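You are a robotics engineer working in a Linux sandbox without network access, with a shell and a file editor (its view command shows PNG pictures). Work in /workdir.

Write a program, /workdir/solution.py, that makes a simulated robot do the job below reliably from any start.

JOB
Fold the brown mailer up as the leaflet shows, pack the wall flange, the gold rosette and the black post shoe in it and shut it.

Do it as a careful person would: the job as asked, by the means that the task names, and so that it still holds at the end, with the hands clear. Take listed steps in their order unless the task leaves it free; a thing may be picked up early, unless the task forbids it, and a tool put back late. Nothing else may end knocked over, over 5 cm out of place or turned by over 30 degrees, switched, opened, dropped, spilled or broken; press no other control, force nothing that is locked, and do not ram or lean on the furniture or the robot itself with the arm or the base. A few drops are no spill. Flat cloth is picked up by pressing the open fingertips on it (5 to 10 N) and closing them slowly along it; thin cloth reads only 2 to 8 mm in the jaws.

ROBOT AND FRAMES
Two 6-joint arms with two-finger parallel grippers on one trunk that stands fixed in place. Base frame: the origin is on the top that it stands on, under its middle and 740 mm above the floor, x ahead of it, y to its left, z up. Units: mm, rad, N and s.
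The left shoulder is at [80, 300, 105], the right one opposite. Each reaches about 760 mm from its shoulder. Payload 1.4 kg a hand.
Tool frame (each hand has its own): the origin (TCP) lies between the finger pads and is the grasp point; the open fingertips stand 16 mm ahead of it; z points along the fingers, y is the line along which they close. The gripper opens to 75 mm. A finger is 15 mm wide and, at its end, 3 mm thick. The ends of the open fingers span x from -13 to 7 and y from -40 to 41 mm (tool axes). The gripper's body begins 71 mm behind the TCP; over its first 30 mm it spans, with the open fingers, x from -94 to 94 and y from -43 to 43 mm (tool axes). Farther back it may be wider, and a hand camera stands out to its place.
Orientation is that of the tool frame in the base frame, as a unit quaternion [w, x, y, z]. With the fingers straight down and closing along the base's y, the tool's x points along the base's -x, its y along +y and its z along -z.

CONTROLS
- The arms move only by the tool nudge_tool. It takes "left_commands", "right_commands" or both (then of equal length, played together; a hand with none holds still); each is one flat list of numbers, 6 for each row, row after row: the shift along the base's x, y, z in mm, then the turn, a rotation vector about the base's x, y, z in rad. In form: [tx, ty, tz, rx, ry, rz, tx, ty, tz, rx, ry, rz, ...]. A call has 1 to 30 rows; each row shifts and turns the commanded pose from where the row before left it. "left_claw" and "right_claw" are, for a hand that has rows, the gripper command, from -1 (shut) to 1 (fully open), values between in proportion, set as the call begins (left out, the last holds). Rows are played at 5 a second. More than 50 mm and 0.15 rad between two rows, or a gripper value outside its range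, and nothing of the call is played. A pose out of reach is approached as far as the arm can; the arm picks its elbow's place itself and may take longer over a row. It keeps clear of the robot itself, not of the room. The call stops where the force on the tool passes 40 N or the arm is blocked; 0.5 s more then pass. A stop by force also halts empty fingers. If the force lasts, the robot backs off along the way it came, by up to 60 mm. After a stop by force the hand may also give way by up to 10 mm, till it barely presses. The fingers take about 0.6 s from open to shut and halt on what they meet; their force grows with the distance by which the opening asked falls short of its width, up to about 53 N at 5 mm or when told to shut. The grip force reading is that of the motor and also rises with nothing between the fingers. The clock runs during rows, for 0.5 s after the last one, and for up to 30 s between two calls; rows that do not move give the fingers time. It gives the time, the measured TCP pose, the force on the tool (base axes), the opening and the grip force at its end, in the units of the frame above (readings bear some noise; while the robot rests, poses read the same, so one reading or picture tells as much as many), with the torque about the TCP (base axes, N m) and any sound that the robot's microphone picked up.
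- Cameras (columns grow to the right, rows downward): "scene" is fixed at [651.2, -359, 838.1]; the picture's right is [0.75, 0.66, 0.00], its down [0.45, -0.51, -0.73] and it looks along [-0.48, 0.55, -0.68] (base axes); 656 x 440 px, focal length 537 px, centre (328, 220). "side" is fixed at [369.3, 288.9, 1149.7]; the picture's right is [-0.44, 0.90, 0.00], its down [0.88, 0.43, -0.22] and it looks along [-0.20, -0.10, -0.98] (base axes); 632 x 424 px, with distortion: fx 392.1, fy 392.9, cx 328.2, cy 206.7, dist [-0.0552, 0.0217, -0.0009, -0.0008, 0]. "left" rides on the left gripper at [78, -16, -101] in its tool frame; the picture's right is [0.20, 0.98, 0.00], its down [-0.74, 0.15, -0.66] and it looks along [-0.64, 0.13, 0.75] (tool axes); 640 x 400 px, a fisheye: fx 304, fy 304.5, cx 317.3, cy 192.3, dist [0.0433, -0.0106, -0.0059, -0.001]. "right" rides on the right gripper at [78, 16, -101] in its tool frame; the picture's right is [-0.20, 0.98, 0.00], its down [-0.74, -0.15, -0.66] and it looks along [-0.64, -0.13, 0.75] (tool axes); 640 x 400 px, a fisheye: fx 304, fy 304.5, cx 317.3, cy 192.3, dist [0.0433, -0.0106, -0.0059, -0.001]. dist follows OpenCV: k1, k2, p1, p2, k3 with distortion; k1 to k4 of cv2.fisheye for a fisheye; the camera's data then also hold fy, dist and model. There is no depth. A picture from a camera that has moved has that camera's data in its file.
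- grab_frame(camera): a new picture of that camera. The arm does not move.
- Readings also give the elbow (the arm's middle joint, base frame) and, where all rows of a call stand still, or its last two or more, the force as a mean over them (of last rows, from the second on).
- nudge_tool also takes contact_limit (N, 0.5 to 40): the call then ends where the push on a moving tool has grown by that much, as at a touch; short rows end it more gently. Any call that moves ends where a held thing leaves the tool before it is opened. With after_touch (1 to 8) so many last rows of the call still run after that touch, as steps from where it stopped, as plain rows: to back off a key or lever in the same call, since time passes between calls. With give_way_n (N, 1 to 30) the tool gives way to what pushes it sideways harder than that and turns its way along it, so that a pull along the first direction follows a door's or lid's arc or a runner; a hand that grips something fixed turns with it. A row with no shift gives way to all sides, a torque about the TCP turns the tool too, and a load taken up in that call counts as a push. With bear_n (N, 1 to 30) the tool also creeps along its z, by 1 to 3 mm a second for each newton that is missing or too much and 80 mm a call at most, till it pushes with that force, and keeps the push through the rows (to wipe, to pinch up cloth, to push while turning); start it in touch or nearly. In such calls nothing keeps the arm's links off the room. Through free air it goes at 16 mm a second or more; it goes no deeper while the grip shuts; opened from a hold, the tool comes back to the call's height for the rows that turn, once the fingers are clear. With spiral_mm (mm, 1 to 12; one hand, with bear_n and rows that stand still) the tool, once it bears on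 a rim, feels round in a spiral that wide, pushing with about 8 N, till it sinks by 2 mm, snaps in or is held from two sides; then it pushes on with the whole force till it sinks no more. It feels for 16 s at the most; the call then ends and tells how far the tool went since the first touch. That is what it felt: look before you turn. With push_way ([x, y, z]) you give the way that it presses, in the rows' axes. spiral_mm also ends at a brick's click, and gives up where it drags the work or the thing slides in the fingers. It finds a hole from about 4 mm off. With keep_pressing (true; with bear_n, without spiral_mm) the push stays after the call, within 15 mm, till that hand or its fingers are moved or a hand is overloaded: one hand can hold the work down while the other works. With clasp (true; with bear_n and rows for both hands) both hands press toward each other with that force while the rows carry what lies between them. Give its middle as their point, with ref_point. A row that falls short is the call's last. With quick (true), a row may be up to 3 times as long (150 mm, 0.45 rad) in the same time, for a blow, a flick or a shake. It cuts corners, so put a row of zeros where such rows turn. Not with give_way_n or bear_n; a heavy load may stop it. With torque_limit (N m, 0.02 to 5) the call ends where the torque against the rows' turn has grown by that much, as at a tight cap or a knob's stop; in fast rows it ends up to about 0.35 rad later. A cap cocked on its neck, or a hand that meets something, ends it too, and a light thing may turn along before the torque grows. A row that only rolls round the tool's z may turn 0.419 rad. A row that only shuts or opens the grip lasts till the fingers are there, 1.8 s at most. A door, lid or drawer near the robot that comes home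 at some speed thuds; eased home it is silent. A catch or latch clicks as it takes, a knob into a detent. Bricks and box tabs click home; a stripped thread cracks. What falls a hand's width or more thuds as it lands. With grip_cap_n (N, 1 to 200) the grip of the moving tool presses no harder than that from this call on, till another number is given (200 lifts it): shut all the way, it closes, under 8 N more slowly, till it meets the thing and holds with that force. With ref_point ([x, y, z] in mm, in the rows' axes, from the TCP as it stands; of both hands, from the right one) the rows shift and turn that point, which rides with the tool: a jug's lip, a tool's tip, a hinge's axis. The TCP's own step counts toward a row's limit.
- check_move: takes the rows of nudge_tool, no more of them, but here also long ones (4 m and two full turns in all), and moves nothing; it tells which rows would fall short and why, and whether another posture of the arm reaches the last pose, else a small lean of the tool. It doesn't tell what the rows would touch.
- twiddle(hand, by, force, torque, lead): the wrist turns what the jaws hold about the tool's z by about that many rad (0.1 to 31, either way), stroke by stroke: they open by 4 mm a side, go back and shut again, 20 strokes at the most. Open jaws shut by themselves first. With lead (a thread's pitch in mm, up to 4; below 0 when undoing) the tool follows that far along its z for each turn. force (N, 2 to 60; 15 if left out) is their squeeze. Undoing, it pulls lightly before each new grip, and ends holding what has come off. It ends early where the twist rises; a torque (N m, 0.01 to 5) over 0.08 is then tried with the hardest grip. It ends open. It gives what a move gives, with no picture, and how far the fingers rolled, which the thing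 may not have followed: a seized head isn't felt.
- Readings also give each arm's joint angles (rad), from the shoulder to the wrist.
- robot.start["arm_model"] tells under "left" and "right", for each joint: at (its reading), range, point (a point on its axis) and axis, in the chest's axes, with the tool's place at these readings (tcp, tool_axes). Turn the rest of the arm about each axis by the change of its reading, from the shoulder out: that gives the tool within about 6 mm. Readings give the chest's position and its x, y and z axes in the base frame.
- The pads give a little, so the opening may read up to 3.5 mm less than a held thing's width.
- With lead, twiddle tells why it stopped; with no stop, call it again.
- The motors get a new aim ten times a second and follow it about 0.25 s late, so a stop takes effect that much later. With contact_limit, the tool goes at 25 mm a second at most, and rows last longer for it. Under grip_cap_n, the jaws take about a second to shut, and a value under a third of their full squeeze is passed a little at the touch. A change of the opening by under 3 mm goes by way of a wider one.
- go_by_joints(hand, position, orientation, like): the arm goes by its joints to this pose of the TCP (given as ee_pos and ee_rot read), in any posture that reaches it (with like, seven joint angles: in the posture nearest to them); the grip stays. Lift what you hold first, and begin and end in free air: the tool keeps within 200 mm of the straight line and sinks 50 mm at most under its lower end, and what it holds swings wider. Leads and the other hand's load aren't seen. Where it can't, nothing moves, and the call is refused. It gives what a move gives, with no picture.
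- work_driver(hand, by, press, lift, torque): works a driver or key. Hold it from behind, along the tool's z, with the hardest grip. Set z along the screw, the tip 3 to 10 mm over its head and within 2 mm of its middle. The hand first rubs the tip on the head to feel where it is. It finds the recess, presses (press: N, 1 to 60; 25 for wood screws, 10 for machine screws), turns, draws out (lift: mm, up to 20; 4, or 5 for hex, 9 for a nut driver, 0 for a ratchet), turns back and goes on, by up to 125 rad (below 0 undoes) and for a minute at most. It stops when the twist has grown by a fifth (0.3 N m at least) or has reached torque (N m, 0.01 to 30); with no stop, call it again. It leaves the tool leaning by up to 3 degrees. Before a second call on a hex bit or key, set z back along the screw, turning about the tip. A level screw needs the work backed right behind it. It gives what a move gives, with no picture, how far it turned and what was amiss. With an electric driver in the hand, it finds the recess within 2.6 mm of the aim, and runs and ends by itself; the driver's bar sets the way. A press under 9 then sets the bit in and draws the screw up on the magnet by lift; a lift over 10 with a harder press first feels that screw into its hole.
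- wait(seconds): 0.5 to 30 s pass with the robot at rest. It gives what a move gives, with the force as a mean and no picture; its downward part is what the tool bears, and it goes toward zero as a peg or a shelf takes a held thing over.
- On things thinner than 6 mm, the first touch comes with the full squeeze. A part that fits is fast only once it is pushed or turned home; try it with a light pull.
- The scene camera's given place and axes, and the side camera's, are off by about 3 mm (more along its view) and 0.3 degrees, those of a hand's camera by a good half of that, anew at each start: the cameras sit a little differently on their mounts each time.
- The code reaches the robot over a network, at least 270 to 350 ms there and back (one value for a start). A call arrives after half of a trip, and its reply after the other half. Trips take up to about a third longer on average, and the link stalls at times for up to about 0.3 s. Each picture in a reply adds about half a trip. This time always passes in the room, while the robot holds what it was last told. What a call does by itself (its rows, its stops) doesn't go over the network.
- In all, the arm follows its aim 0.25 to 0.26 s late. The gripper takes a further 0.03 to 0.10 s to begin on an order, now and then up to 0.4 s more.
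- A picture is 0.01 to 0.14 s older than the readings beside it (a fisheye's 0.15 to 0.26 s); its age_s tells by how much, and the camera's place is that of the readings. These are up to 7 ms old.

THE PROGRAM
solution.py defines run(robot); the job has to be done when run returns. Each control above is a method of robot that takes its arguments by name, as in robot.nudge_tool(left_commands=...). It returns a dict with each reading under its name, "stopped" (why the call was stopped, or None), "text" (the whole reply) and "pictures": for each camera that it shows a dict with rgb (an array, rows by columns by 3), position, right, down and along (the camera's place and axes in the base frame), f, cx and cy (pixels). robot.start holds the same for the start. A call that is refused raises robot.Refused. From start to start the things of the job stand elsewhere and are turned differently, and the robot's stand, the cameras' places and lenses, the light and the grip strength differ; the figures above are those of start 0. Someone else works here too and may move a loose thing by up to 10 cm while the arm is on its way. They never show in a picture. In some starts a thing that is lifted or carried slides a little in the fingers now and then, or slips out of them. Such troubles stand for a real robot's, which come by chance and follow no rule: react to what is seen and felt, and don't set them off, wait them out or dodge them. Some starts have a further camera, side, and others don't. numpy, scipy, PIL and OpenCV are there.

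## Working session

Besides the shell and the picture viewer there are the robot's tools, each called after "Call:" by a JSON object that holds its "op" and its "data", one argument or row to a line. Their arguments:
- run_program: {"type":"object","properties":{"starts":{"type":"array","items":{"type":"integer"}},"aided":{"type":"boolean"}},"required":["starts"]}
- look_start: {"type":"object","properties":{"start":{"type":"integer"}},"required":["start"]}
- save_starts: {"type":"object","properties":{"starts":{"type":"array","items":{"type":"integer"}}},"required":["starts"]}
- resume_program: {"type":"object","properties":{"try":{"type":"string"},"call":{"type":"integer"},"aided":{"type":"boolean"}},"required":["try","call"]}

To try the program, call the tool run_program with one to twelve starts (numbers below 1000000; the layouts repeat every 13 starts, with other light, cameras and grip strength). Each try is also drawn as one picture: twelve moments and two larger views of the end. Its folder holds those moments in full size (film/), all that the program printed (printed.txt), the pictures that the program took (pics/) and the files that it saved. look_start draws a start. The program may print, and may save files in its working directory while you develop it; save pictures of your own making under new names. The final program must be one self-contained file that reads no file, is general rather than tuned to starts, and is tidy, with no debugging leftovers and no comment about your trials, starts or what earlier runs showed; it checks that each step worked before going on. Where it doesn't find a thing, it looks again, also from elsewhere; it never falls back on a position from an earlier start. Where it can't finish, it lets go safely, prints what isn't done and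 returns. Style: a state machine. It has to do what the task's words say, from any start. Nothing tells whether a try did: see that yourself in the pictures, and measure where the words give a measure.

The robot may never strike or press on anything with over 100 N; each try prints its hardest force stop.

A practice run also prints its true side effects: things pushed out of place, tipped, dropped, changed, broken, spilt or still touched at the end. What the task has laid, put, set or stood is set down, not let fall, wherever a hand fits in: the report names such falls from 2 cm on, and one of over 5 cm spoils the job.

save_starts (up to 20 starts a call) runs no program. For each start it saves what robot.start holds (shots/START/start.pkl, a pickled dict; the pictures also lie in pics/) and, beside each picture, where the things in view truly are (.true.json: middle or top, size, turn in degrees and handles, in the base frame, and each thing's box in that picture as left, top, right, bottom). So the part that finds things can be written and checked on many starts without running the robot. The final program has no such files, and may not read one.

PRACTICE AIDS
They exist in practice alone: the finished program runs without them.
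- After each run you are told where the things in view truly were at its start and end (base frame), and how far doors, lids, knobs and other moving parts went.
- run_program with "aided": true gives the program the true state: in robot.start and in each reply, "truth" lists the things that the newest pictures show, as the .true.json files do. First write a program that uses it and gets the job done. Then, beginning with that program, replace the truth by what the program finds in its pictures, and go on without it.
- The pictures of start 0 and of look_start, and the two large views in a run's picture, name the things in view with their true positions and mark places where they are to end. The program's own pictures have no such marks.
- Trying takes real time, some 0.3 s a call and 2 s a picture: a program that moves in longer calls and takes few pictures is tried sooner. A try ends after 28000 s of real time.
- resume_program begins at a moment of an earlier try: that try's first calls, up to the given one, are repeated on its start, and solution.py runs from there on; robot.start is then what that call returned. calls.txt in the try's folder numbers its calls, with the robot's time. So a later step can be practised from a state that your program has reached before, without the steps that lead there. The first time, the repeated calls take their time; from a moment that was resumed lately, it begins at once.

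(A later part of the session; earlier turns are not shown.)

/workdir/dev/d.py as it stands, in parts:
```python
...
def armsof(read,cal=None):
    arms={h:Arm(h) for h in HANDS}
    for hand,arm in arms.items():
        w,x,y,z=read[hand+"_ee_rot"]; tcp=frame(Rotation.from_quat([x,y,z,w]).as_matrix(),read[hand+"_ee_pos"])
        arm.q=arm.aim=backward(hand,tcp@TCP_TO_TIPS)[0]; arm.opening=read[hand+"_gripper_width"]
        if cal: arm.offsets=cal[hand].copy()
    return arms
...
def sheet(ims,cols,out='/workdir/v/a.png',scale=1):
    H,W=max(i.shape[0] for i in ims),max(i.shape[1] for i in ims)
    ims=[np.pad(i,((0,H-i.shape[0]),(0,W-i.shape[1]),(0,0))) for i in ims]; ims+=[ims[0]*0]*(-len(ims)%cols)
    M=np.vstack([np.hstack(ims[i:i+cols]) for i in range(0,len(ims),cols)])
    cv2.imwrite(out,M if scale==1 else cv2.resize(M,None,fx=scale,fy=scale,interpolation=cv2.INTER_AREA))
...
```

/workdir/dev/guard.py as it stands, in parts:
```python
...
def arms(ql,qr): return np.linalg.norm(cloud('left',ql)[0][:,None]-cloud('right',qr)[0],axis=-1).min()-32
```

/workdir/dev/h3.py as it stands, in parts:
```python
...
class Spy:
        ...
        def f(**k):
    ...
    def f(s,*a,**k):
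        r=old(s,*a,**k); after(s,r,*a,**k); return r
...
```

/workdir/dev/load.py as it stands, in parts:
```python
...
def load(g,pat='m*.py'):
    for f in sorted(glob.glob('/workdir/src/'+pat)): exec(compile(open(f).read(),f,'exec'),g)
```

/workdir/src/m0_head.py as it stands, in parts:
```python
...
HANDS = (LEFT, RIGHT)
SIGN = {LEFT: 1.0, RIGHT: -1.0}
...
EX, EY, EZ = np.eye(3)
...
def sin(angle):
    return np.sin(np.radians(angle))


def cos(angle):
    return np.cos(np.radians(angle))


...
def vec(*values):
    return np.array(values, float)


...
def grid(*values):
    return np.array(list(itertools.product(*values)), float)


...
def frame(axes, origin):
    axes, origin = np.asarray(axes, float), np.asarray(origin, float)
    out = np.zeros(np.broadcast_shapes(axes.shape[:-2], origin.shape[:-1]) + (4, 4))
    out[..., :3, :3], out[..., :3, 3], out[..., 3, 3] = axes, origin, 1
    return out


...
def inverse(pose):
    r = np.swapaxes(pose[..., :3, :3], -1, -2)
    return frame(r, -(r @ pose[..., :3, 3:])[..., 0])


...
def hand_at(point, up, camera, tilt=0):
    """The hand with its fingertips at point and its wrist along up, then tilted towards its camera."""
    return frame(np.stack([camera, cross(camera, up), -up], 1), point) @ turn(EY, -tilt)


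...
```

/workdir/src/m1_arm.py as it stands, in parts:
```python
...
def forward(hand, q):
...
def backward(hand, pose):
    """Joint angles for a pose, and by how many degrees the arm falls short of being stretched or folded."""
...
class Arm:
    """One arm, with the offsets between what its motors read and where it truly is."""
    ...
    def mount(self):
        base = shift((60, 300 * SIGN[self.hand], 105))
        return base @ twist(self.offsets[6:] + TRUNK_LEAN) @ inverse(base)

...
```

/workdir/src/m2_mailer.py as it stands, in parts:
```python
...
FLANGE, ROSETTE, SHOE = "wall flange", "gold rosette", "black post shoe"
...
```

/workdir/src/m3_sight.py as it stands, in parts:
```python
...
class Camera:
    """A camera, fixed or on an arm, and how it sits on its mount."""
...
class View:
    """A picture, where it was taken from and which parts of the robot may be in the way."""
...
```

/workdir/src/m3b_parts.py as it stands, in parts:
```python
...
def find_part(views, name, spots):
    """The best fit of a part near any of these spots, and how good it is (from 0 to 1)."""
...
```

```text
truly, parts that move: brown mailer right front ear turns from 90 (shut) to 0 (open) degrees: -0 at the start, -68.4 to 149.5 on the way, 89.5 at the end; brown mailer front wall turns from 90 (shut) to 0 (open) degrees: 0 at the start, 0 to 153.8 on the way, 86.9 at the end; brown mailer left inner wall turns from 90 (shut) to 0 (open) degrees: 0 at the start, -0.1 to 108.2 on the way, 93.9 at the end; brown mailer right outer wall turns from 90 (shut) to 0 (open) degrees: -0 at the start, -0.5 to 90.3 on the way, 89.6 at the end; brown mailer right wall top turns from 90 (shut) to 0 (open) degrees: 0 at the start, -0.7 to 99.2 on the way, 84.8 at the end; brown mailer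 right inner wall turns from 90 (shut) to 0 (open) degrees: 0 at the start, 0 to 111 on the way, 94.6 at the end; brown mailer left wall top turns from 90 (shut) to 0 (open) degrees: 0 at the start, -0.8 to 89.7 on the way, 85.5 at the end; brown mailer left front ear turns from 90 (shut) to 0 (open) degrees: -0 at the start, -48.7 to 150.3 on the way, 89.5 at the end
   67 s  prise up the front wall
  110 s  fold the front wall
  146 s  slide the mailer
  182 s  fold the front wall
  219 s  slide the mailer
  255 s  prise up the back ear
  310 s  prise up the back ear
  366 s  fold the back ear
  402 s  fold the back ear
  440 s  fold the back ear
  490 s  fold the back ear
  529 s  raise the back wall
  599 s  slide the mailer
  630 s  fold in a front ear
  682 s  fold in a front ear
  731 s  fold in a front ear
  784 s  fold in a front ear
  832 s  prise up the side flap
  866 s  prise up the side flap
  908 s  roll in a side wall
  989 s  roll in a side wall
 1055 s  pack the wall flange
 1098 s  pack the gold rosette
 1135 s  pack the black post shoe
 1172 s  fold the tuck flap
 1231 s  fold the wing
 1291 s  slide the mailer
 1320 s  fold the wing
 1379 s  overbend a wing
 1422 s  overbend a wing
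 1471 s  bring the wings in
 1517 s  tuck the flap in
The mailer is folded, packed and shut.

start 16911: the program ran to its end; ended at 4325 s after 2255 calls; force stops 14, the hardest at 46 N; side effects: none; picture: runs/087_start16911/film.png
truly, at the start (base frame, mm): brown mailer middle [140.0, 79.0, 2.0], turned -74.0 degrees; wall flange middle [344.0, -350.0, 24.0], turned 25.0 degrees; brown mailer inside top [144.0, 80.0, 3.0], turned -74.0 degrees; gold rosette middle [307.0, -273.0, 24.0], turned 25.0 degrees; black post shoe middle [271.0, -196.0, 23.0], turned 25.0 degrees; order board middle [307.0, -273.0, 8.0], turned 25.0 degrees; brown mailer left lid wing middle [283.0, 239.0, 2.0], turned to 0.0 degrees (shut 90.0, open 0.0); brown mailer tuck flap middle [398.0, 155.0, 2.0], turned to -0.0 degrees (shut 90.0, open 0.0); leaflet middle [540.0, 131.0, 133.0], turned -89.0 degrees; brown mailer lid middle [315.0, 130.0, 2.0], turned to -0.0 degrees (shut 90.0, open 0.0); brown mailer left back ear middle [193.0, 220.0, 2.0], turned to 0.0 degrees (shut 90.0, open 0.0); brown mailer back wall middle [228.0, 105.0, 2.0], turned to -0.0 degrees (shut 90.0, open 0.0); brown mailer right inner wall middle [199.0, -123.0, 2.0], turned to 0.0 degrees (shut 90.0, open 0.0); brown mailer right lid wing middle [347.0, 21.0, 2.0], turned to 0.0 degrees (shut 90.0, open 0.0); brown mailer right wall top middle [188.0, -87.0, 2.0], turned to 0.0 degrees (shut 90.0, open 0.0); brown mailer left outer wall middle [102.0, 208.0, 2.0], turned to -0.0 degrees (shut 90.0, open 0.0)
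truly, at the end (base frame, mm): brown mailer middle [232.0, 46.0, 14.0], turned -96.0 degrees; wall flange middle [345.0, -351.0, 24.0], turned 24.0 degrees; brown mailer inside top [236.0, 45.0, 15.0], turned -96.0 degrees; gold rosette middle [311.0, -273.0, 24.0], turned 24.0 degrees; black post shoe middle [276.0, -196.0, 23.0], turned 24.0 degrees; order board middle [311.0, -273.0, 8.0], turned 24.0 degrees; brown mailer left wall top middle [255.0, 213.0, 34.0], turned to 57.0 degrees (shut 90.0, open 0.0); brown mailer left inner wall middle [260.0, 192.0, 65.0], turned to 55.4 degrees (shut 90.0, open 0.0); brown mailer left outer wall middle [249.0, 178.0, 23.0], turned to 13.9 degrees (shut 90.0, open 0.0); brown mailer left front ear middle [217.0, 144.0, 58.0], turned to 87.2 degrees (shut 90.0, open 0.0); brown mailer left back ear middle [315.0, 133.0, 40.0], turned to 89.1 degrees (shut 90.0, open 0.0); brown mailer left lid wing middle [409.0, 140.0, 61.0], turned to -0.3 degrees (shut 90.0, open 0.0); brown mailer right wall top middle [226.0, -108.0, 62.0], turned to 48.3 degrees (shut 90.0, open 0.0); brown mailer right lid wing middle [384.0, -85.0, 61.0], turned to -0.5 degrees (shut 90.0, open 0.0); brown mailer right inner wall middle [234.0, -76.0, 78.0], turned to 69.8 degrees (shut 90.0, open 0.0); leaflet middle [541.0, 131.0, 133.0], turned -89.0 degrees
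truly, parts that move: brown mailer left lid wing turns from 90 (shut) to 0 (open) degrees: 0 at the start, -1.4 to 0.5 on the way, -0.3 at the end; brown mailer tuck flap turns from 90 (shut) to 0 (open) degrees: -0 at the start, -1.4 to 0.1 on the way, -1.3 at the end; brown mailer lid turns from 90 (shut) to 0 (open) degrees: -0 at the start, -1.3 to 0.7 on the way, -0.2 at the end; brown mailer left back ear turns from 90 (shut) to 0 (open) degrees: 0 at the start, 0 to 152.4 on the way, 89.1 at the end; brown mailer back wall turns from 90 (shut) to 0 (open) degrees: -0 at the start, -0.5 to 92.4 on the way, 41.8 at the end; brown mailer right inner wall turns from 90 (shut) to 0 (open) degrees: 0 at the start, -0.1 to 140.6 on the way, 69.8 at the end; brown mailer right lid wing turns from 90 (shut) to 0 (open) degrees: 0 at the start, -0.8 to 0.8 on the way, -0.5 at the end; brown mailer right wall top turns from 90 (shut) to 0 (open) degrees: 0 at the start, -1.2 to 88.2 on the way, 48.3 at the end
ot click home
 2163 s  roll in a side wall
 2255 s  setback in rolling in the side walls: the tabs did not click home
 2272 s  slide the mailer
 2308 s  roll in a side wall
 2315 s  setback in rolling in the side walls: the stroke is out of reach
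 2324 s  roll in a side wall
 2422 s  setback in rolling in the side walls: the tabs did not click home
 2439 s  slide the mailer
 2468 s  roll in a side wall
 2477 s  setback in rolling in the side walls: the stroke is out of reach
 2484 s  slide the mailer
 2516 s  slide the mailer
 2560 s  roll in a side wall
 2640 s  slide the mailer
 2673 s  roll in a side wall
 2772 s  setback in rolling in the side walls: the tabs did not click home
 2789 s  roll in a side wall
 2892 s  setback in rolling in the side walls: the tabs did not click home
 2910 s  roll in a side wall
 3013 s  setback in rolling in the side walls: the tabs did not click home
 3030 s  slide the mailer
 3060 s  roll in a side wall
 3160 s  setback in rolling in the side walls: the tabs did not click home
 3175 s  roll in a side wall
 3282 s  setback in rolling in the side walls: the tabs did not click home
 3297 s  roll in a side wall
 3399 s  setback in rolling in the side walls: the tabs did not click home
 3415 s  slide the mailer
 3446 s  roll in a side wall
 3529 s  setback in rolling in the side walls: the tabs did not click home
 3544 s  roll in a side wall
 3629 s  setback in rolling in the side walls: the tabs did not click home
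 3645 s  roll in a side wall
 3737 s  setback in rolling in the side walls: the tabs did not click home
 3753 s  slide the mailer
 3784 s  roll in a side wall
 3883 s  setback in rolling in the side walls: the tabs did not click home
 3899 s  roll in a side wall
 3988 s  setback in rolling in the side walls: the tabs did not click home
 4003 s  slide the mailer
 4036 s  roll in a side wall
 4140 s  setback in rolling in the side walls: the tabs did not click home
 4218 s  roll in a side wall
 4237 s  setback in rolling in the side walls: a fingertip has landed on the card's edge
 4246 s  roll in a side wall
 4260 s  setback in rolling in the side walls: a fingertip has landed on the card's edge
 4282 s  slide the mailer
 4295 s  setback in rolling in the side walls: the mailer is not where it was
Stopped: no progress in rolling in the side walls. Not done: rolling in the side walls; packing the parts; folding the tuck flap and the wings; bringing the wings in; shutting the lid; checking that the mailer stays shut

start 16912: the program ran to its end; ended at 1719 s after 850 calls; force stops 1, the hardest at 40 N; side effects: none; picture: runs/087_start16912/film.png
truly, at the start (base frame, mm): brown mailer middle [132.0, -75.0, 2.0], turned -97.0 degrees; wall flange middle [171.0, -455.0, 24.0], turned -122.0 degrees; brown mailer inside top [136.0, -76.0, 3.0], turned -97.0 degrees; gold rosette middle [243.0, -500.0, 24.0], turned -122.0 degrees; black post shoe middle [315.0, -545.0, 23.0], turned -122.0 degrees; order board middle [243.0, -500.0, 8.0], turned -122.0 degrees; brown mailer left lid wing middle [326.0, 16.0, 2.0], turned to 0.0 degrees (shut 90.0, open 0.0); brown mailer left inner wall middle [157.0, 134.0, 2.0], turned to 0.0 degrees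 (shut 90.0, open 0.0); brown mailer left back ear middle [236.0, 33.0, 2.0], turned to 0.0 degrees (shut 90.0, open 0.0); brown mailer left wall top middle [152.0, 96.0, 2.0], turned to 0.0 degrees (shut 90.0, open 0.0); brown mailer left outer wall middle [148.0, 58.0, 2.0], turned to -0.0 degrees (shut 90.0, open 0.0); brown mailer right inner wall middle [108.0, -285.0, 2.0], turned to 0.0 degrees (shut 90.0, open 0.0); brown mailer right wall top middle [112.0, -247.0, 2.0], turned to 0.0 degrees (shut 90.0, open 0.0); brown mailer lid middle [314.0, -97.0, 2.0], turned to -0.0 degrees (shut 90.0, open 0.0); brown mailer tuck flap middle [400.0, -107.0, 2.0], turned to -0.0 degrees (shut 90.0, open 0.0); leaflet middle [540.0, -106.0, 133.0], turned -89.0 degrees
truly, at the end (base frame, mm): order board middle [243.0, -500.0, 8.0], turned -122.0 degrees; brown mailer right wall top middle [192.0, -112.0, 73.0], turned to 84.4 degrees (shut 90.0, open 0.0); brown mailer right outer wall middle [192.0, -115.0, 37.0], turned to 89.6 degrees (shut 90.0, open 0.0); brown mailer right inner wall middle [192.0, -108.0, 38.0], turned to 95.0 degrees (shut 90.0, open 0.0); brown mailer left wall top middle [198.0, 78.0, 73.0], turned to 84.3 degrees (shut 90.0, open 0.0); brown mailer left outer wall middle [198.0, 81.0, 37.0], turned to 89.6 degrees (shut 90.0, open 0.0); brown mailer left inner wall middle [197.0, 74.0, 38.0], turned to 95.1 degrees (shut 90.0, open 0.0); brown mailer left lid wing middle [202.0, 70.0, 44.0], turned to 89.2 degrees (shut 90.0, open 0.0); brown mailer left front ear middle [165.0, 79.0, 36.0], turned to 89.5 degrees (shut 90.0, open 0.0); leaflet middle [540.0, -106.0, 133.0], turned -89.0 degrees; brown mailer back wall middle [252.0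, -19.0, 37.0], turned to 89.0 degrees (shut 90.0, open 0.0); brown mailer lid middle [198.0, -17.0, 70.0], turned to 93.4 degrees (shut 90.0, open 0.0)
truly, parts that move: brown mailer left lid wing turns from 90 (shut) to 0 (open) degrees: 0 at the start, -0.3 to 111.6 on the way, 89.2 at the end; brown mailer left inner wall turns from 90 (shut) to 0 (open) degrees: 0 at the start, 0 to 107.7 on the way, 95.1 at the end; brown mailer left back ear turns from 90 (shut) to 0 (open) degrees: 0 at the start, 0 to 152.3 on the way, 89.5 at the end; brown mailer left wall top turns from 90 (shut) to 0 (open) degrees: 0 at the start, -0.7 to 88.5 on the way, 84.3 at the end; brown mailer left outer wall turns from 90 (shut) to 0 (open) degrees: -0 at the start, -3.7 to 90.4 on the way, 89.6 at the end; brown mailer right inner wall turns from 90 (shut) to 0 (open) degrees: 0 at the start, 0 to 109.7 on the way, 95 at the end; brown mailer right wall top turns from 90 (shut) to 0 (open) degrees: 0 at the start, -0.7 to 99.1 on the way, 84.4 at the end; brown mailer lid turns from 90 (shut) to 0 (open) degrees: -0 at the start, -7.4 to 93.5 on the way, 93.4 at the end
   74 s  prise up the back ear
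  113 s  fold the back ear
  150 s  slide the mailer
  178 s  prise up the front wall
  218 s  slide the mailer
  248 s  fold the front wall
  265 s  setback in folding up the front wall and the back ears: a move was stopped
  280 s  fold the front wall
  323 s  fold the front wall
  339 s  setback in folding up the front wall and the back ears: the stroke is out of reach
  346 s  slide the mailer
  384 s  fold the front wall
  420 s  slide the mailer
  453 s  prise up the back ear
  499 s  fold the back ear
  539 s  fold the back ear
  587 s  fold the back ear
  626 s  raise the back wall
  691 s  slide the mailer
  718 s  fold in a front ear
  767 s  fold in a front ear
  812 s  fold in a front ear
  862 s  fold in a front ear
  910 s  prise up the side flap
  947 s  prise up the side flap
  981 s  roll in a side wall
 1049 s  roll in a side wall
 1111 s  slide the mailer
 1137 s  pack the wall flange
 1148 s  setback in packing the parts: the wall flange is not where it was
 1166 s  pack the wall flange
 1205 s  pack the gold rosette
 1242 s  pack the black post shoe
 1282 s  fold the tuck flap
 1342 s  fold the wing
 1403 s  slide the mailer
 1430 s  fold the wing
 1488 s  overbend a wing
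 1530 s  overbend a wing
 1577 s  bring the wings in
 1621 s  tuck the flap in
The mailer is folded, packed and shut.
```

```bash
cd /workdir; ls runs/087_start16907 runs/087_start16907/pics | head -70; cat runs/087_start16911/printed.txt | head -70; head -c 1500 runs/087_start16911/calls.txt; head -14 runs/087_start16908/printed.txt
```

```text
runs/087_start16907:
calls.txt
film
film.png
pics
printed.txt
solution.py

runs/087_start16907/pics:
000_left.json
000_left.png
000_right.json
000_right.png
000_scene.json
000_scene.png
000_side.json
000_side.png
001_scene.json
001_scene.png
002_side.json
002_side.png
006_left.json
006_left.png
010_left.json
010_left.png
013_left.json
013_left.png
017_left.json
017_left.png
022_left.json
022_left.png
024_scene.json
024_scene.png
025_side.json
025_side.png
028_right.json
028_right.png
032_right.json
032_right.png
035_right.json
035_right.png
039_right.json
039_right.png
044_right.json
044_right.png
047_scene.json
047_scene.png
048_side.json
048_side.png
049_scene.json
049_scene.png
050_side.json
050_side.png
054_right.json
054_right.png
059_right.json
059_right.png
063_right.json
063_right.png
070_left.json
070_left.png
075_left.json
075_left.png
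079_left.json
079_left.png
084_right.json
084_right.png
087_right.json
087_right.png
091_right.json
   68 s  prise up the back ear
  115 s  fold the back ear
  156 s  slide the mailer
  185 s  prise up the front wall
  226 s  prise up the front wall
  266 s  fold the front wall
  302 s  slide the mailer
  338 s  fold the front wall
  375 s  slide the mailer
  412 s  fold the back ear
  450 s  prise up the back ear
  491 s  fold the back ear
  523 s  fold the back ear
  568 s  slide the mailer
  597 s  raise the back wall
  657 s  slide the mailer
  674 s  setback in sliding the mailer to where both hands reach it: a fingertip has landed on the card's edge
  685 s  slide the mailer
  714 s  slide the mailer
  748 s  slide the mailer
  780 s  fold in a front ear
  834 s  fold in a front ear
  886 s  prise up the side flap
  918 s  setback in folding in the front ears: a move was stopped
  929 s  prise up the side flap
  962 s  setback in folding in the front ears: a move was stopped
  974 s  slide the mailer
 1010 s  slide the mailer
 1036 s  fold in a front ear
 1066 s  setback in folding in the front ears: the card is not between the pads
 1075 s  fold in a front ear
 1127 s  prise up the side flap
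 1178 s  slide the mailer
 1209 s  fold in a front ear
 1217 s  setback in folding in the front ears: the stroke is out of reach
 1224 s  fold in a front ear
 1271 s  fold in a front ear
 1317 s  slide the mailer
 1352 s  prise up the side flap
 1392 s  slide the mailer
 1437 s  roll in a side wall
 1443 s  setback in rolling in the side walls: the stroke is out of reach
 1450 s  slide the mailer
 1483 s  roll in a side wall
 1582 s  setback in rolling in the side walls: the tabs did not click home
 1603 s  slide the mailer
 1639 s  roll in a side wall
 1727 s  setback in rolling in the side walls: the tabs did not click home
 1746 s  slide the mailer
 1796 s  roll in a side wall
 1878 s  setback in rolling in the side walls: the tabs did not click home
 1898 s  slide the mailer
 1944 s  roll in a side wall
 2034 s  setback in rolling in the side walls: the tabs did not click home
 2051 s  roll in a side wall
 2145 s  setback in rolling in the side walls: the tabs did not click home
 2163 s  roll in a side wall
 2255 s  setback in rolling in the side walls: the tabs did not click home
 2272 s  slide the mailer
 2308 s  roll in a side wall
 2315 s  setback in rolling in the side walls: the stroke is out of reach
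 2324 s  roll in a side wall
 2422 s  setback in rolling in the side walls: the tabs did not click home
 2439 s  slide the mailer
 2468 s  roll in a side wall
 2477 s  setback in rolling in the side walls: the stroke is out of reach
 2484 s  slide the mailer
 2516 s  slide the mailer
 2560 s  roll in a side wall
 2640 s  slide the mailer
1 0.2 s grab_frame
2 0.8 s grab_frame
3 7.8 s nudge_tool
4 9.2 s wait
5 9.5 s grab_frame
6 13.6 s nudge_tool
7 15.0 s wait
8 15.4 s grab_frame
9 18.5 s nudge_tool
10 19.8 s wait
11 20.2 s grab_frame
12 21.8 s nudge_tool
13 23.2 s wait
14 23.5 s grab_frame
15 25.3 s nudge_tool
16 26.6 s wait
17 27.0 s grab_frame
18 30.2 s nudge_tool
19 30.5 s grab_frame
20 31.2 s grab_frame
21 34.6 s nudge_tool
22 35.8 s nudge_tool
23 37.1 s wait
24 37.5 s grab_frame
25 40.1 s nudge_tool
26 41.5 s wait
27 41.8 s grab_frame
28 44.2 s nudge_tool
29 45.5 s wait
30 45.9 s grab_frame
31 48.3 s nudge_tool
32 49.6 s wait
33 50.0 s grab_frame
34 51.8 s nudge_tool
35 52.8 s nudge_tool
36 54.3 s wait
37 54.6 s grab_frame
38 58.6 s nudge_tool
39 59.7 s nudge_tool
40 60.0 s grab_frame
41 60.5 s grab_frame
42 61.2 s grab_frame
43 61.7 s grab_frame
44 66.3 s nudge_tool
45 67.7 s wait
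46 68.0 s grab_frame
47 79.1 s nudge_tool
48 80.1 s nudge_tool
49 83.6 s nudge_tool
50 84.0 s grab_frame
51 84.7 s check_move
52 86.7 s nudge_tool
53 88.6 s nudge_tool
54 90.2 s nudge_tool
55 96.5 s nudge_tool
56 100.0 s nudge_tool
57 104.9 s wait
58 106.7 s nudge_tool
59 108.3 s nudge_tool
60 108.6 s grab_frame
61 113.7 s nudge_tool
62 115.2 s wait
63 115.6 s grab_frame
64 116.0 s grab_frame
65 116.5 s grab_frame
66 127.1 s nudge_tool
67 131.1 s nudge_tool
68 131.5 s grab_frame
69 132.2 s check_move
70 133.8 s nudge_tool
71 135.6 s nudge_tool
72 138.4 s nudge_tool
73 144.2 s wait
74 146.3 s nudge_tool
75 148.0 s nudge_tool
76    65 s  prise up the back ear
  106 s  fold the back ear
  139 s  slide the mailer
  166 s  slide the mailer
  191 s  prise up the front wall
  226 s  prise up the front wall
  255 s  setback in folding up the front wall and the back ears: a move was stopped
  265 s  prise up the front wall
  274 s  setback in folding up the front wall and the back ears: the stroke is out of reach
  280 s  prise up the front wall
  308 s  setback in folding up the front wall and the back ears: a move was stopped
  317 s  slide the mailer
  346 s  prise up the front wall
  372 s  setback in folding up the front wall and the back ears: a move was stopped
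```

View /workdir/runs/087_start16907/film.png

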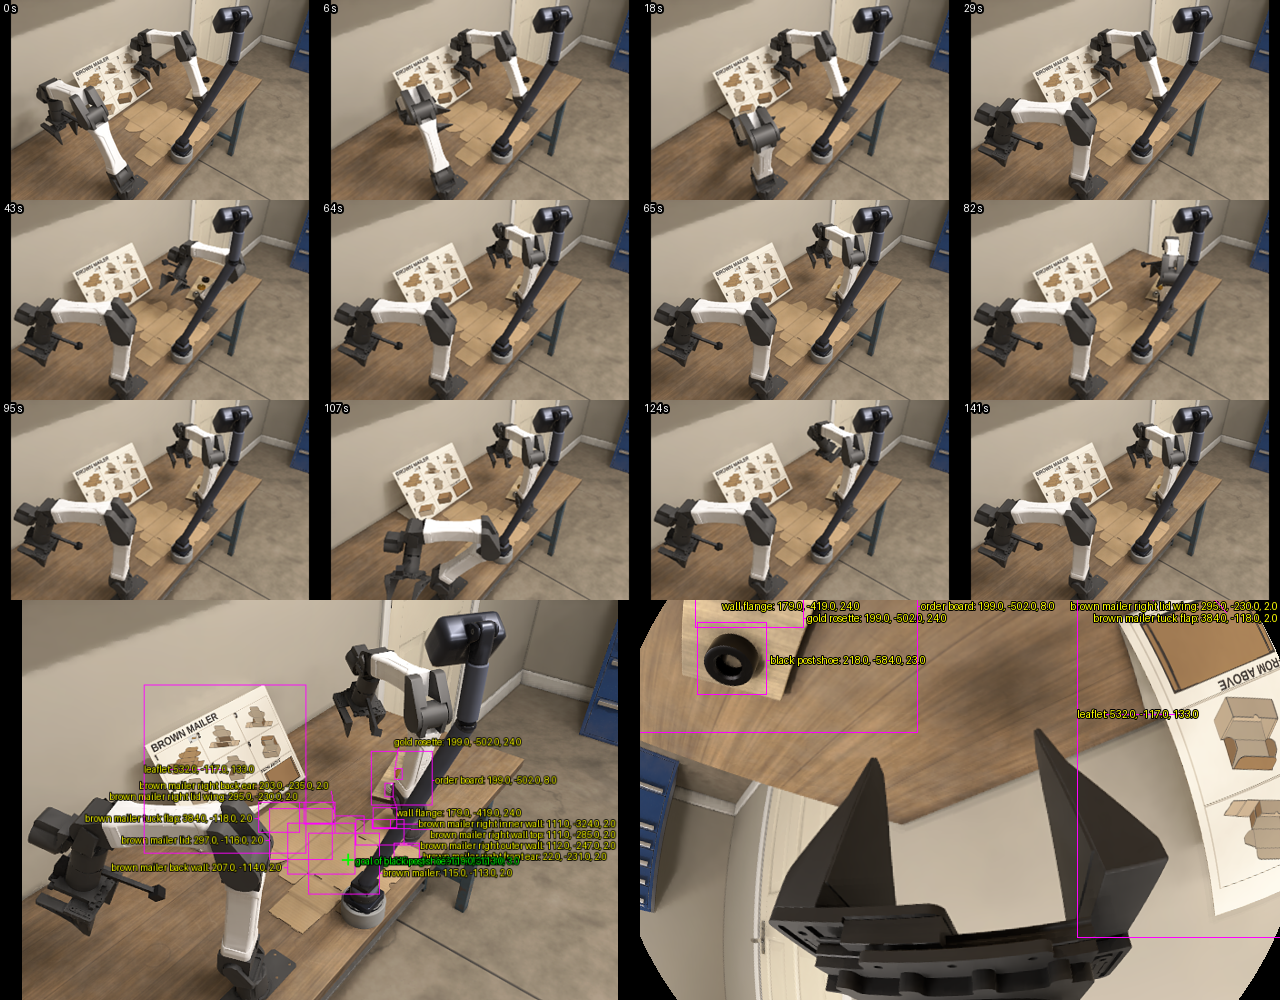

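View /workdir/runs/087_start16911/film.png

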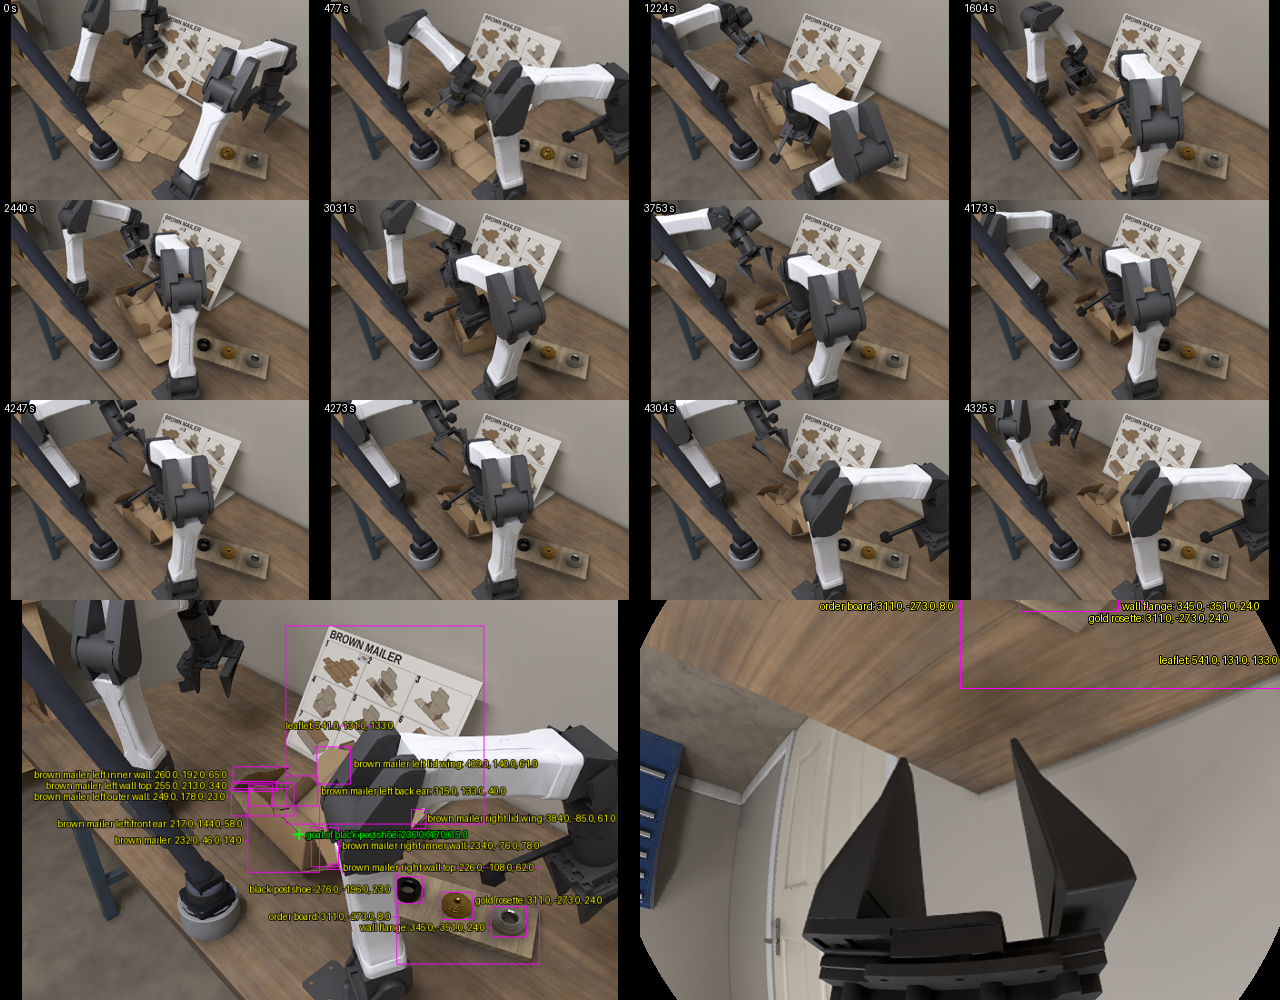

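```bash
cd /workdir; ls runs/087_start16907/pics/*.png | xargs -n1 basename | tr '\n' ' '; cat runs/087_start16907/pics/054_right.json; cat > dev/un.py <<'E'
"""views from the pictures of an unaided run"""
from r1 import *
import json
from PIL import Image
def loadpic(f):
    p=json.load(open(f[:-4]+'.json')); p['rgb']=np.array(Image.open(f).convert('RGB')); return p
def campose(p): return frame(Rotation.from_matrix(np.stack([p[k] for k in('right','down','along')],1)).as_matrix(),p['position'])
class Run:
    def __init__(s,run,start):
        s.D=f'/workdir/runs/{run:03d}_start{start}/pics'; s.files=sorted(glob.glob(s.D+'/*.png'),key=lambda f:int(os.path.basename(f).split('_')[0]))
        st=pickle.load(open('/workdir/shots/0/start.pkl','rb')); A=armsof(st); s.arms={h:Arm(h) for h in HANDS}
        s.mount={h:inverse(forward(h,A[h].q).pose)@campose(st['pictures'][h]) for h in HANDS}
        s.rest={h:backward(h,hand_at(vec(60,300*SIGN[h],150)+300*vec(cos(28),SIGN[h]*sin(28),0),EZ,-vec(cos(28),SIGN[h]*sin(28),0),25))[0] for h in HANDS}
        s.cams={n:Camera(n,s.arms.get(n)) for n in('left','right','scene','side')}
    def view(s,f):
        n,name=os.path.basename(f)[:-4].split('_'); p=loadpic(f)
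        for h in HANDS: s.arms[h].q=s.rest[h]
        if name in HANDS: s.arms[name].q=backward(name,campose(p)@inverse(s.mount[name]))[0]
        v=View(s.cams[name],p,s.arms); v.rgb=p['rgb']; v.n=int(n); return v
    def views(s,a,b): return [s.view(f) for f in s.files if a<=int(os.path.basename(f).split('_')[0])<=b]
E
cat > /tmp/g3.py <<'E'
import sys; sys.path.insert(0,'/workdir/dev')
from un import *
R=Run(87,16907); V=R.views(49,200)
T={FLANGE:vec(179,-419,15),ROSETTE:vec(199,-502,15),SHOE:vec(218,-584,15)}
for v in V:
    print(v.n,v.camera.name,*[f'{n[-5:]} {find_part([v],n,T[n]+grid(range(-42,43,6),range(-42,43,6),[0]))[1]:.2f}' for n in T])
sheet([v.rgb for v in V],3,'/workdir/v/a.png',.65)
E
./R /tmp/g3.py
```

```text
000_left.png 000_right.png 000_scene.png 000_side.png 001_scene.png 002_side.png 006_left.png 010_left.png 013_left.png 017_left.png 022_left.png 024_scene.png 025_side.png 028_right.png 032_right.png 035_right.png 039_right.png 044_right.png 047_scene.png 048_side.png 049_scene.png 050_side.png 054_right.png 059_right.png 063_right.png 070_left.png 075_left.png 079_left.png 084_right.png 087_right.png 091_right.png {"position": [230.6, -360.1, 251.7], "right": [-0.9991, -0.0423, -0.0098], "down": [-0.0429, 0.997, 0.0637], "along": [0.007, 0.064, -0.9979], "f": 304.0, "cx": 317.3, "cy": 192.3, "fy": 304.5, "dist": [0.0433, -0.0106, -0.0059, -0.001], "model": "fisheye", "age_s": 0.209}49 scene lange 0.28 sette 0.06  shoe 0.04
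50 side lange 0.60 sette 0.13  shoe 0.13
54 right lange 0.70 sette 0.52  shoe 0.00
59 right lange 0.70 sette 0.30  shoe 0.77
63 right lange 0.50 sette 0.37  shoe 0.00
70 left lange 0.00 sette 0.00  shoe 0.00
75 left lange 0.00 sette 0.00  shoe 0.00
79 left lange 0.00 sette 0.00  shoe 0.00
84 right lange 0.33 sette 0.35  shoe 0.72
87 right lange 0.24 sette 0.22  shoe 0.19
91 right lange 0.36 sette 0.00  shoe 0.02
```

View /workdir/v/a.png

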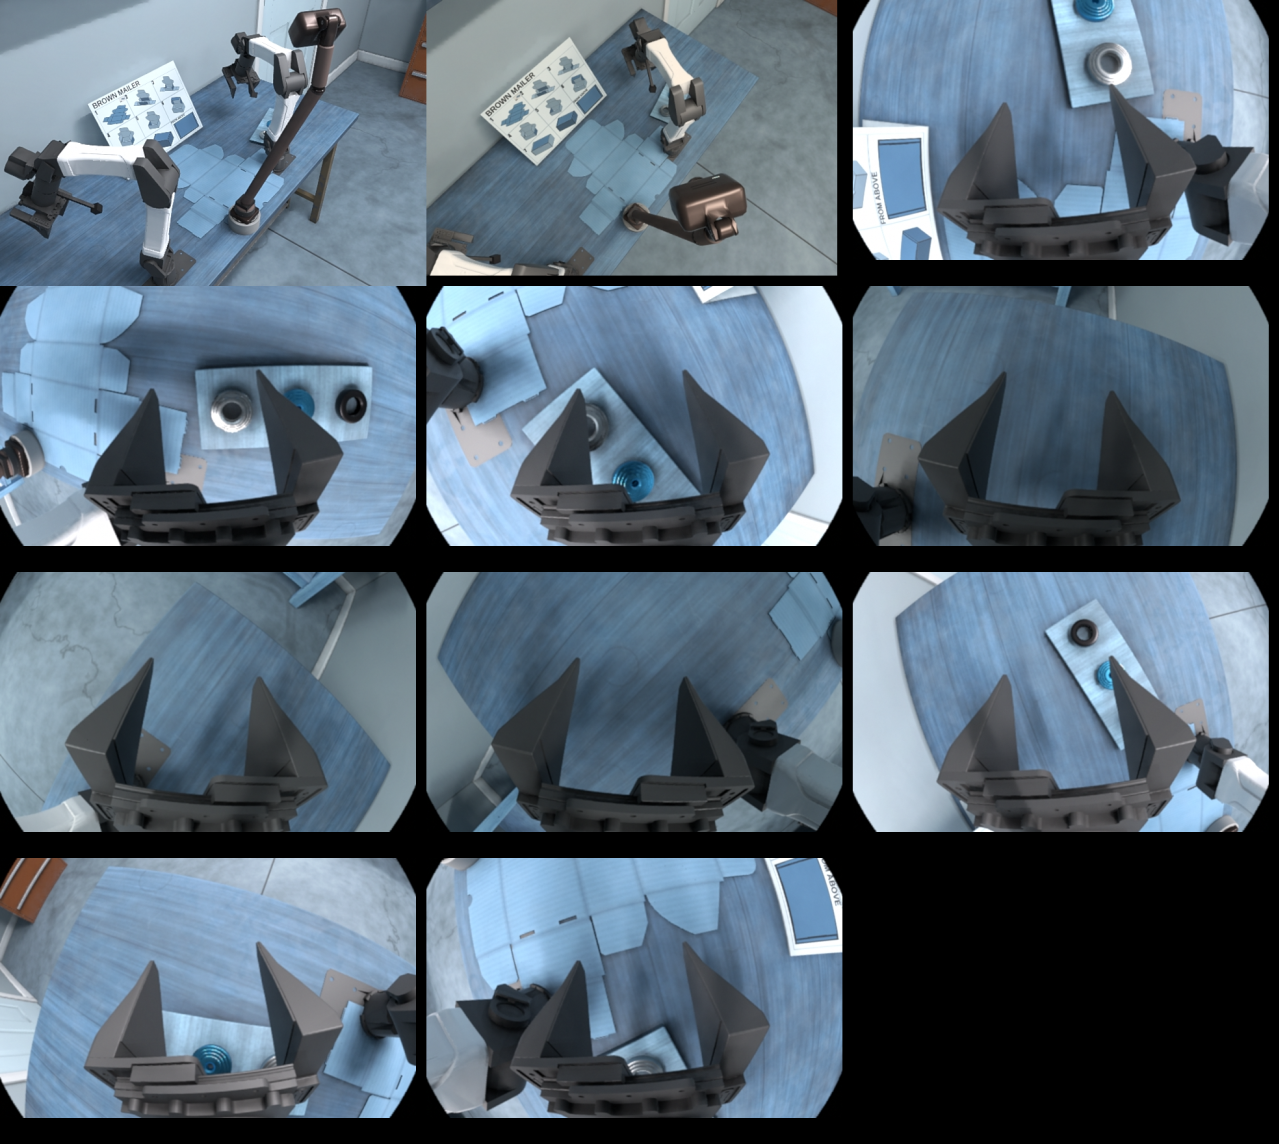

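```bash
cd /workdir; cat > /tmp/g4.py <<'E'
import sys; sys.path.insert(0,'/workdir/dev')
from un import *
run,start=int(sys.argv[1]),int(sys.argv[2]); R=Run(run,start)
C=[l.split() for l in open(R.D+'/../calls.txt')]; G=[float(c[1]) for c in C if c[3]=='grab_frame']
F=[f for f in R.files if not os.path.basename(f).startswith('000')]; print(len(G),len(F))
out=[]
for a,b in zip(sys.argv[3::2],sys.argv[4::2]):
  for t,f in zip(G,F):
    if float(a)<=t<=float(b):
        im=cv2.imread(f); cv2.putText(im,f'{t:.0f} {os.path.basename(f)}',(5,25),0,.8,(0,255,255),2); out.append(im)
print(len(out)); sheet(out[:12],3,'/workdir/v/a.png',.75)
E
./R /tmp/g4.py 87 16911 1478 1603; awk '$2>1483 && $2<1590' runs/087_start16911/calls.txt | cut -d' ' -f2,4 | tr '\n' ';' | sed 's/nudge_tool/n/g'
```

```text
439 439
5
1483.3 wait;1483.6 grab_frame;1489.5 n;1489.8 grab_frame;1490.5 check_move;1492.0 n;1494.7 n;1496.1 n;1498.5 n;1501.7 n;1502.0 grab_frame;1502.7 check_move;1507.6 n;1510.0 n;1511.7 n;1513.5 n;1515.8 n;1517.4 n;1519.5 n;1520.8 n;1522.5 n;1525.0 n;1526.7 n;1528.3 n;1530.0 n;1532.4 n;1534.1 n;1535.7 n;1537.1 n;1540.8 n;1542.8 n;1544.8 n;1546.9 n;1549.2 n;1550.7 n;1555.2 n;1557.0 n;1558.8 n;1560.7 n;1563.3 n;1564.8 n;1569.3 n;1571.1 n;1573.0 n;1574.8 n;1576.8 n;1579.0 n;1580.7 n;1582.5 n;1583.5 n;1585.2 n;1586.7 n;1589.2 n;
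```

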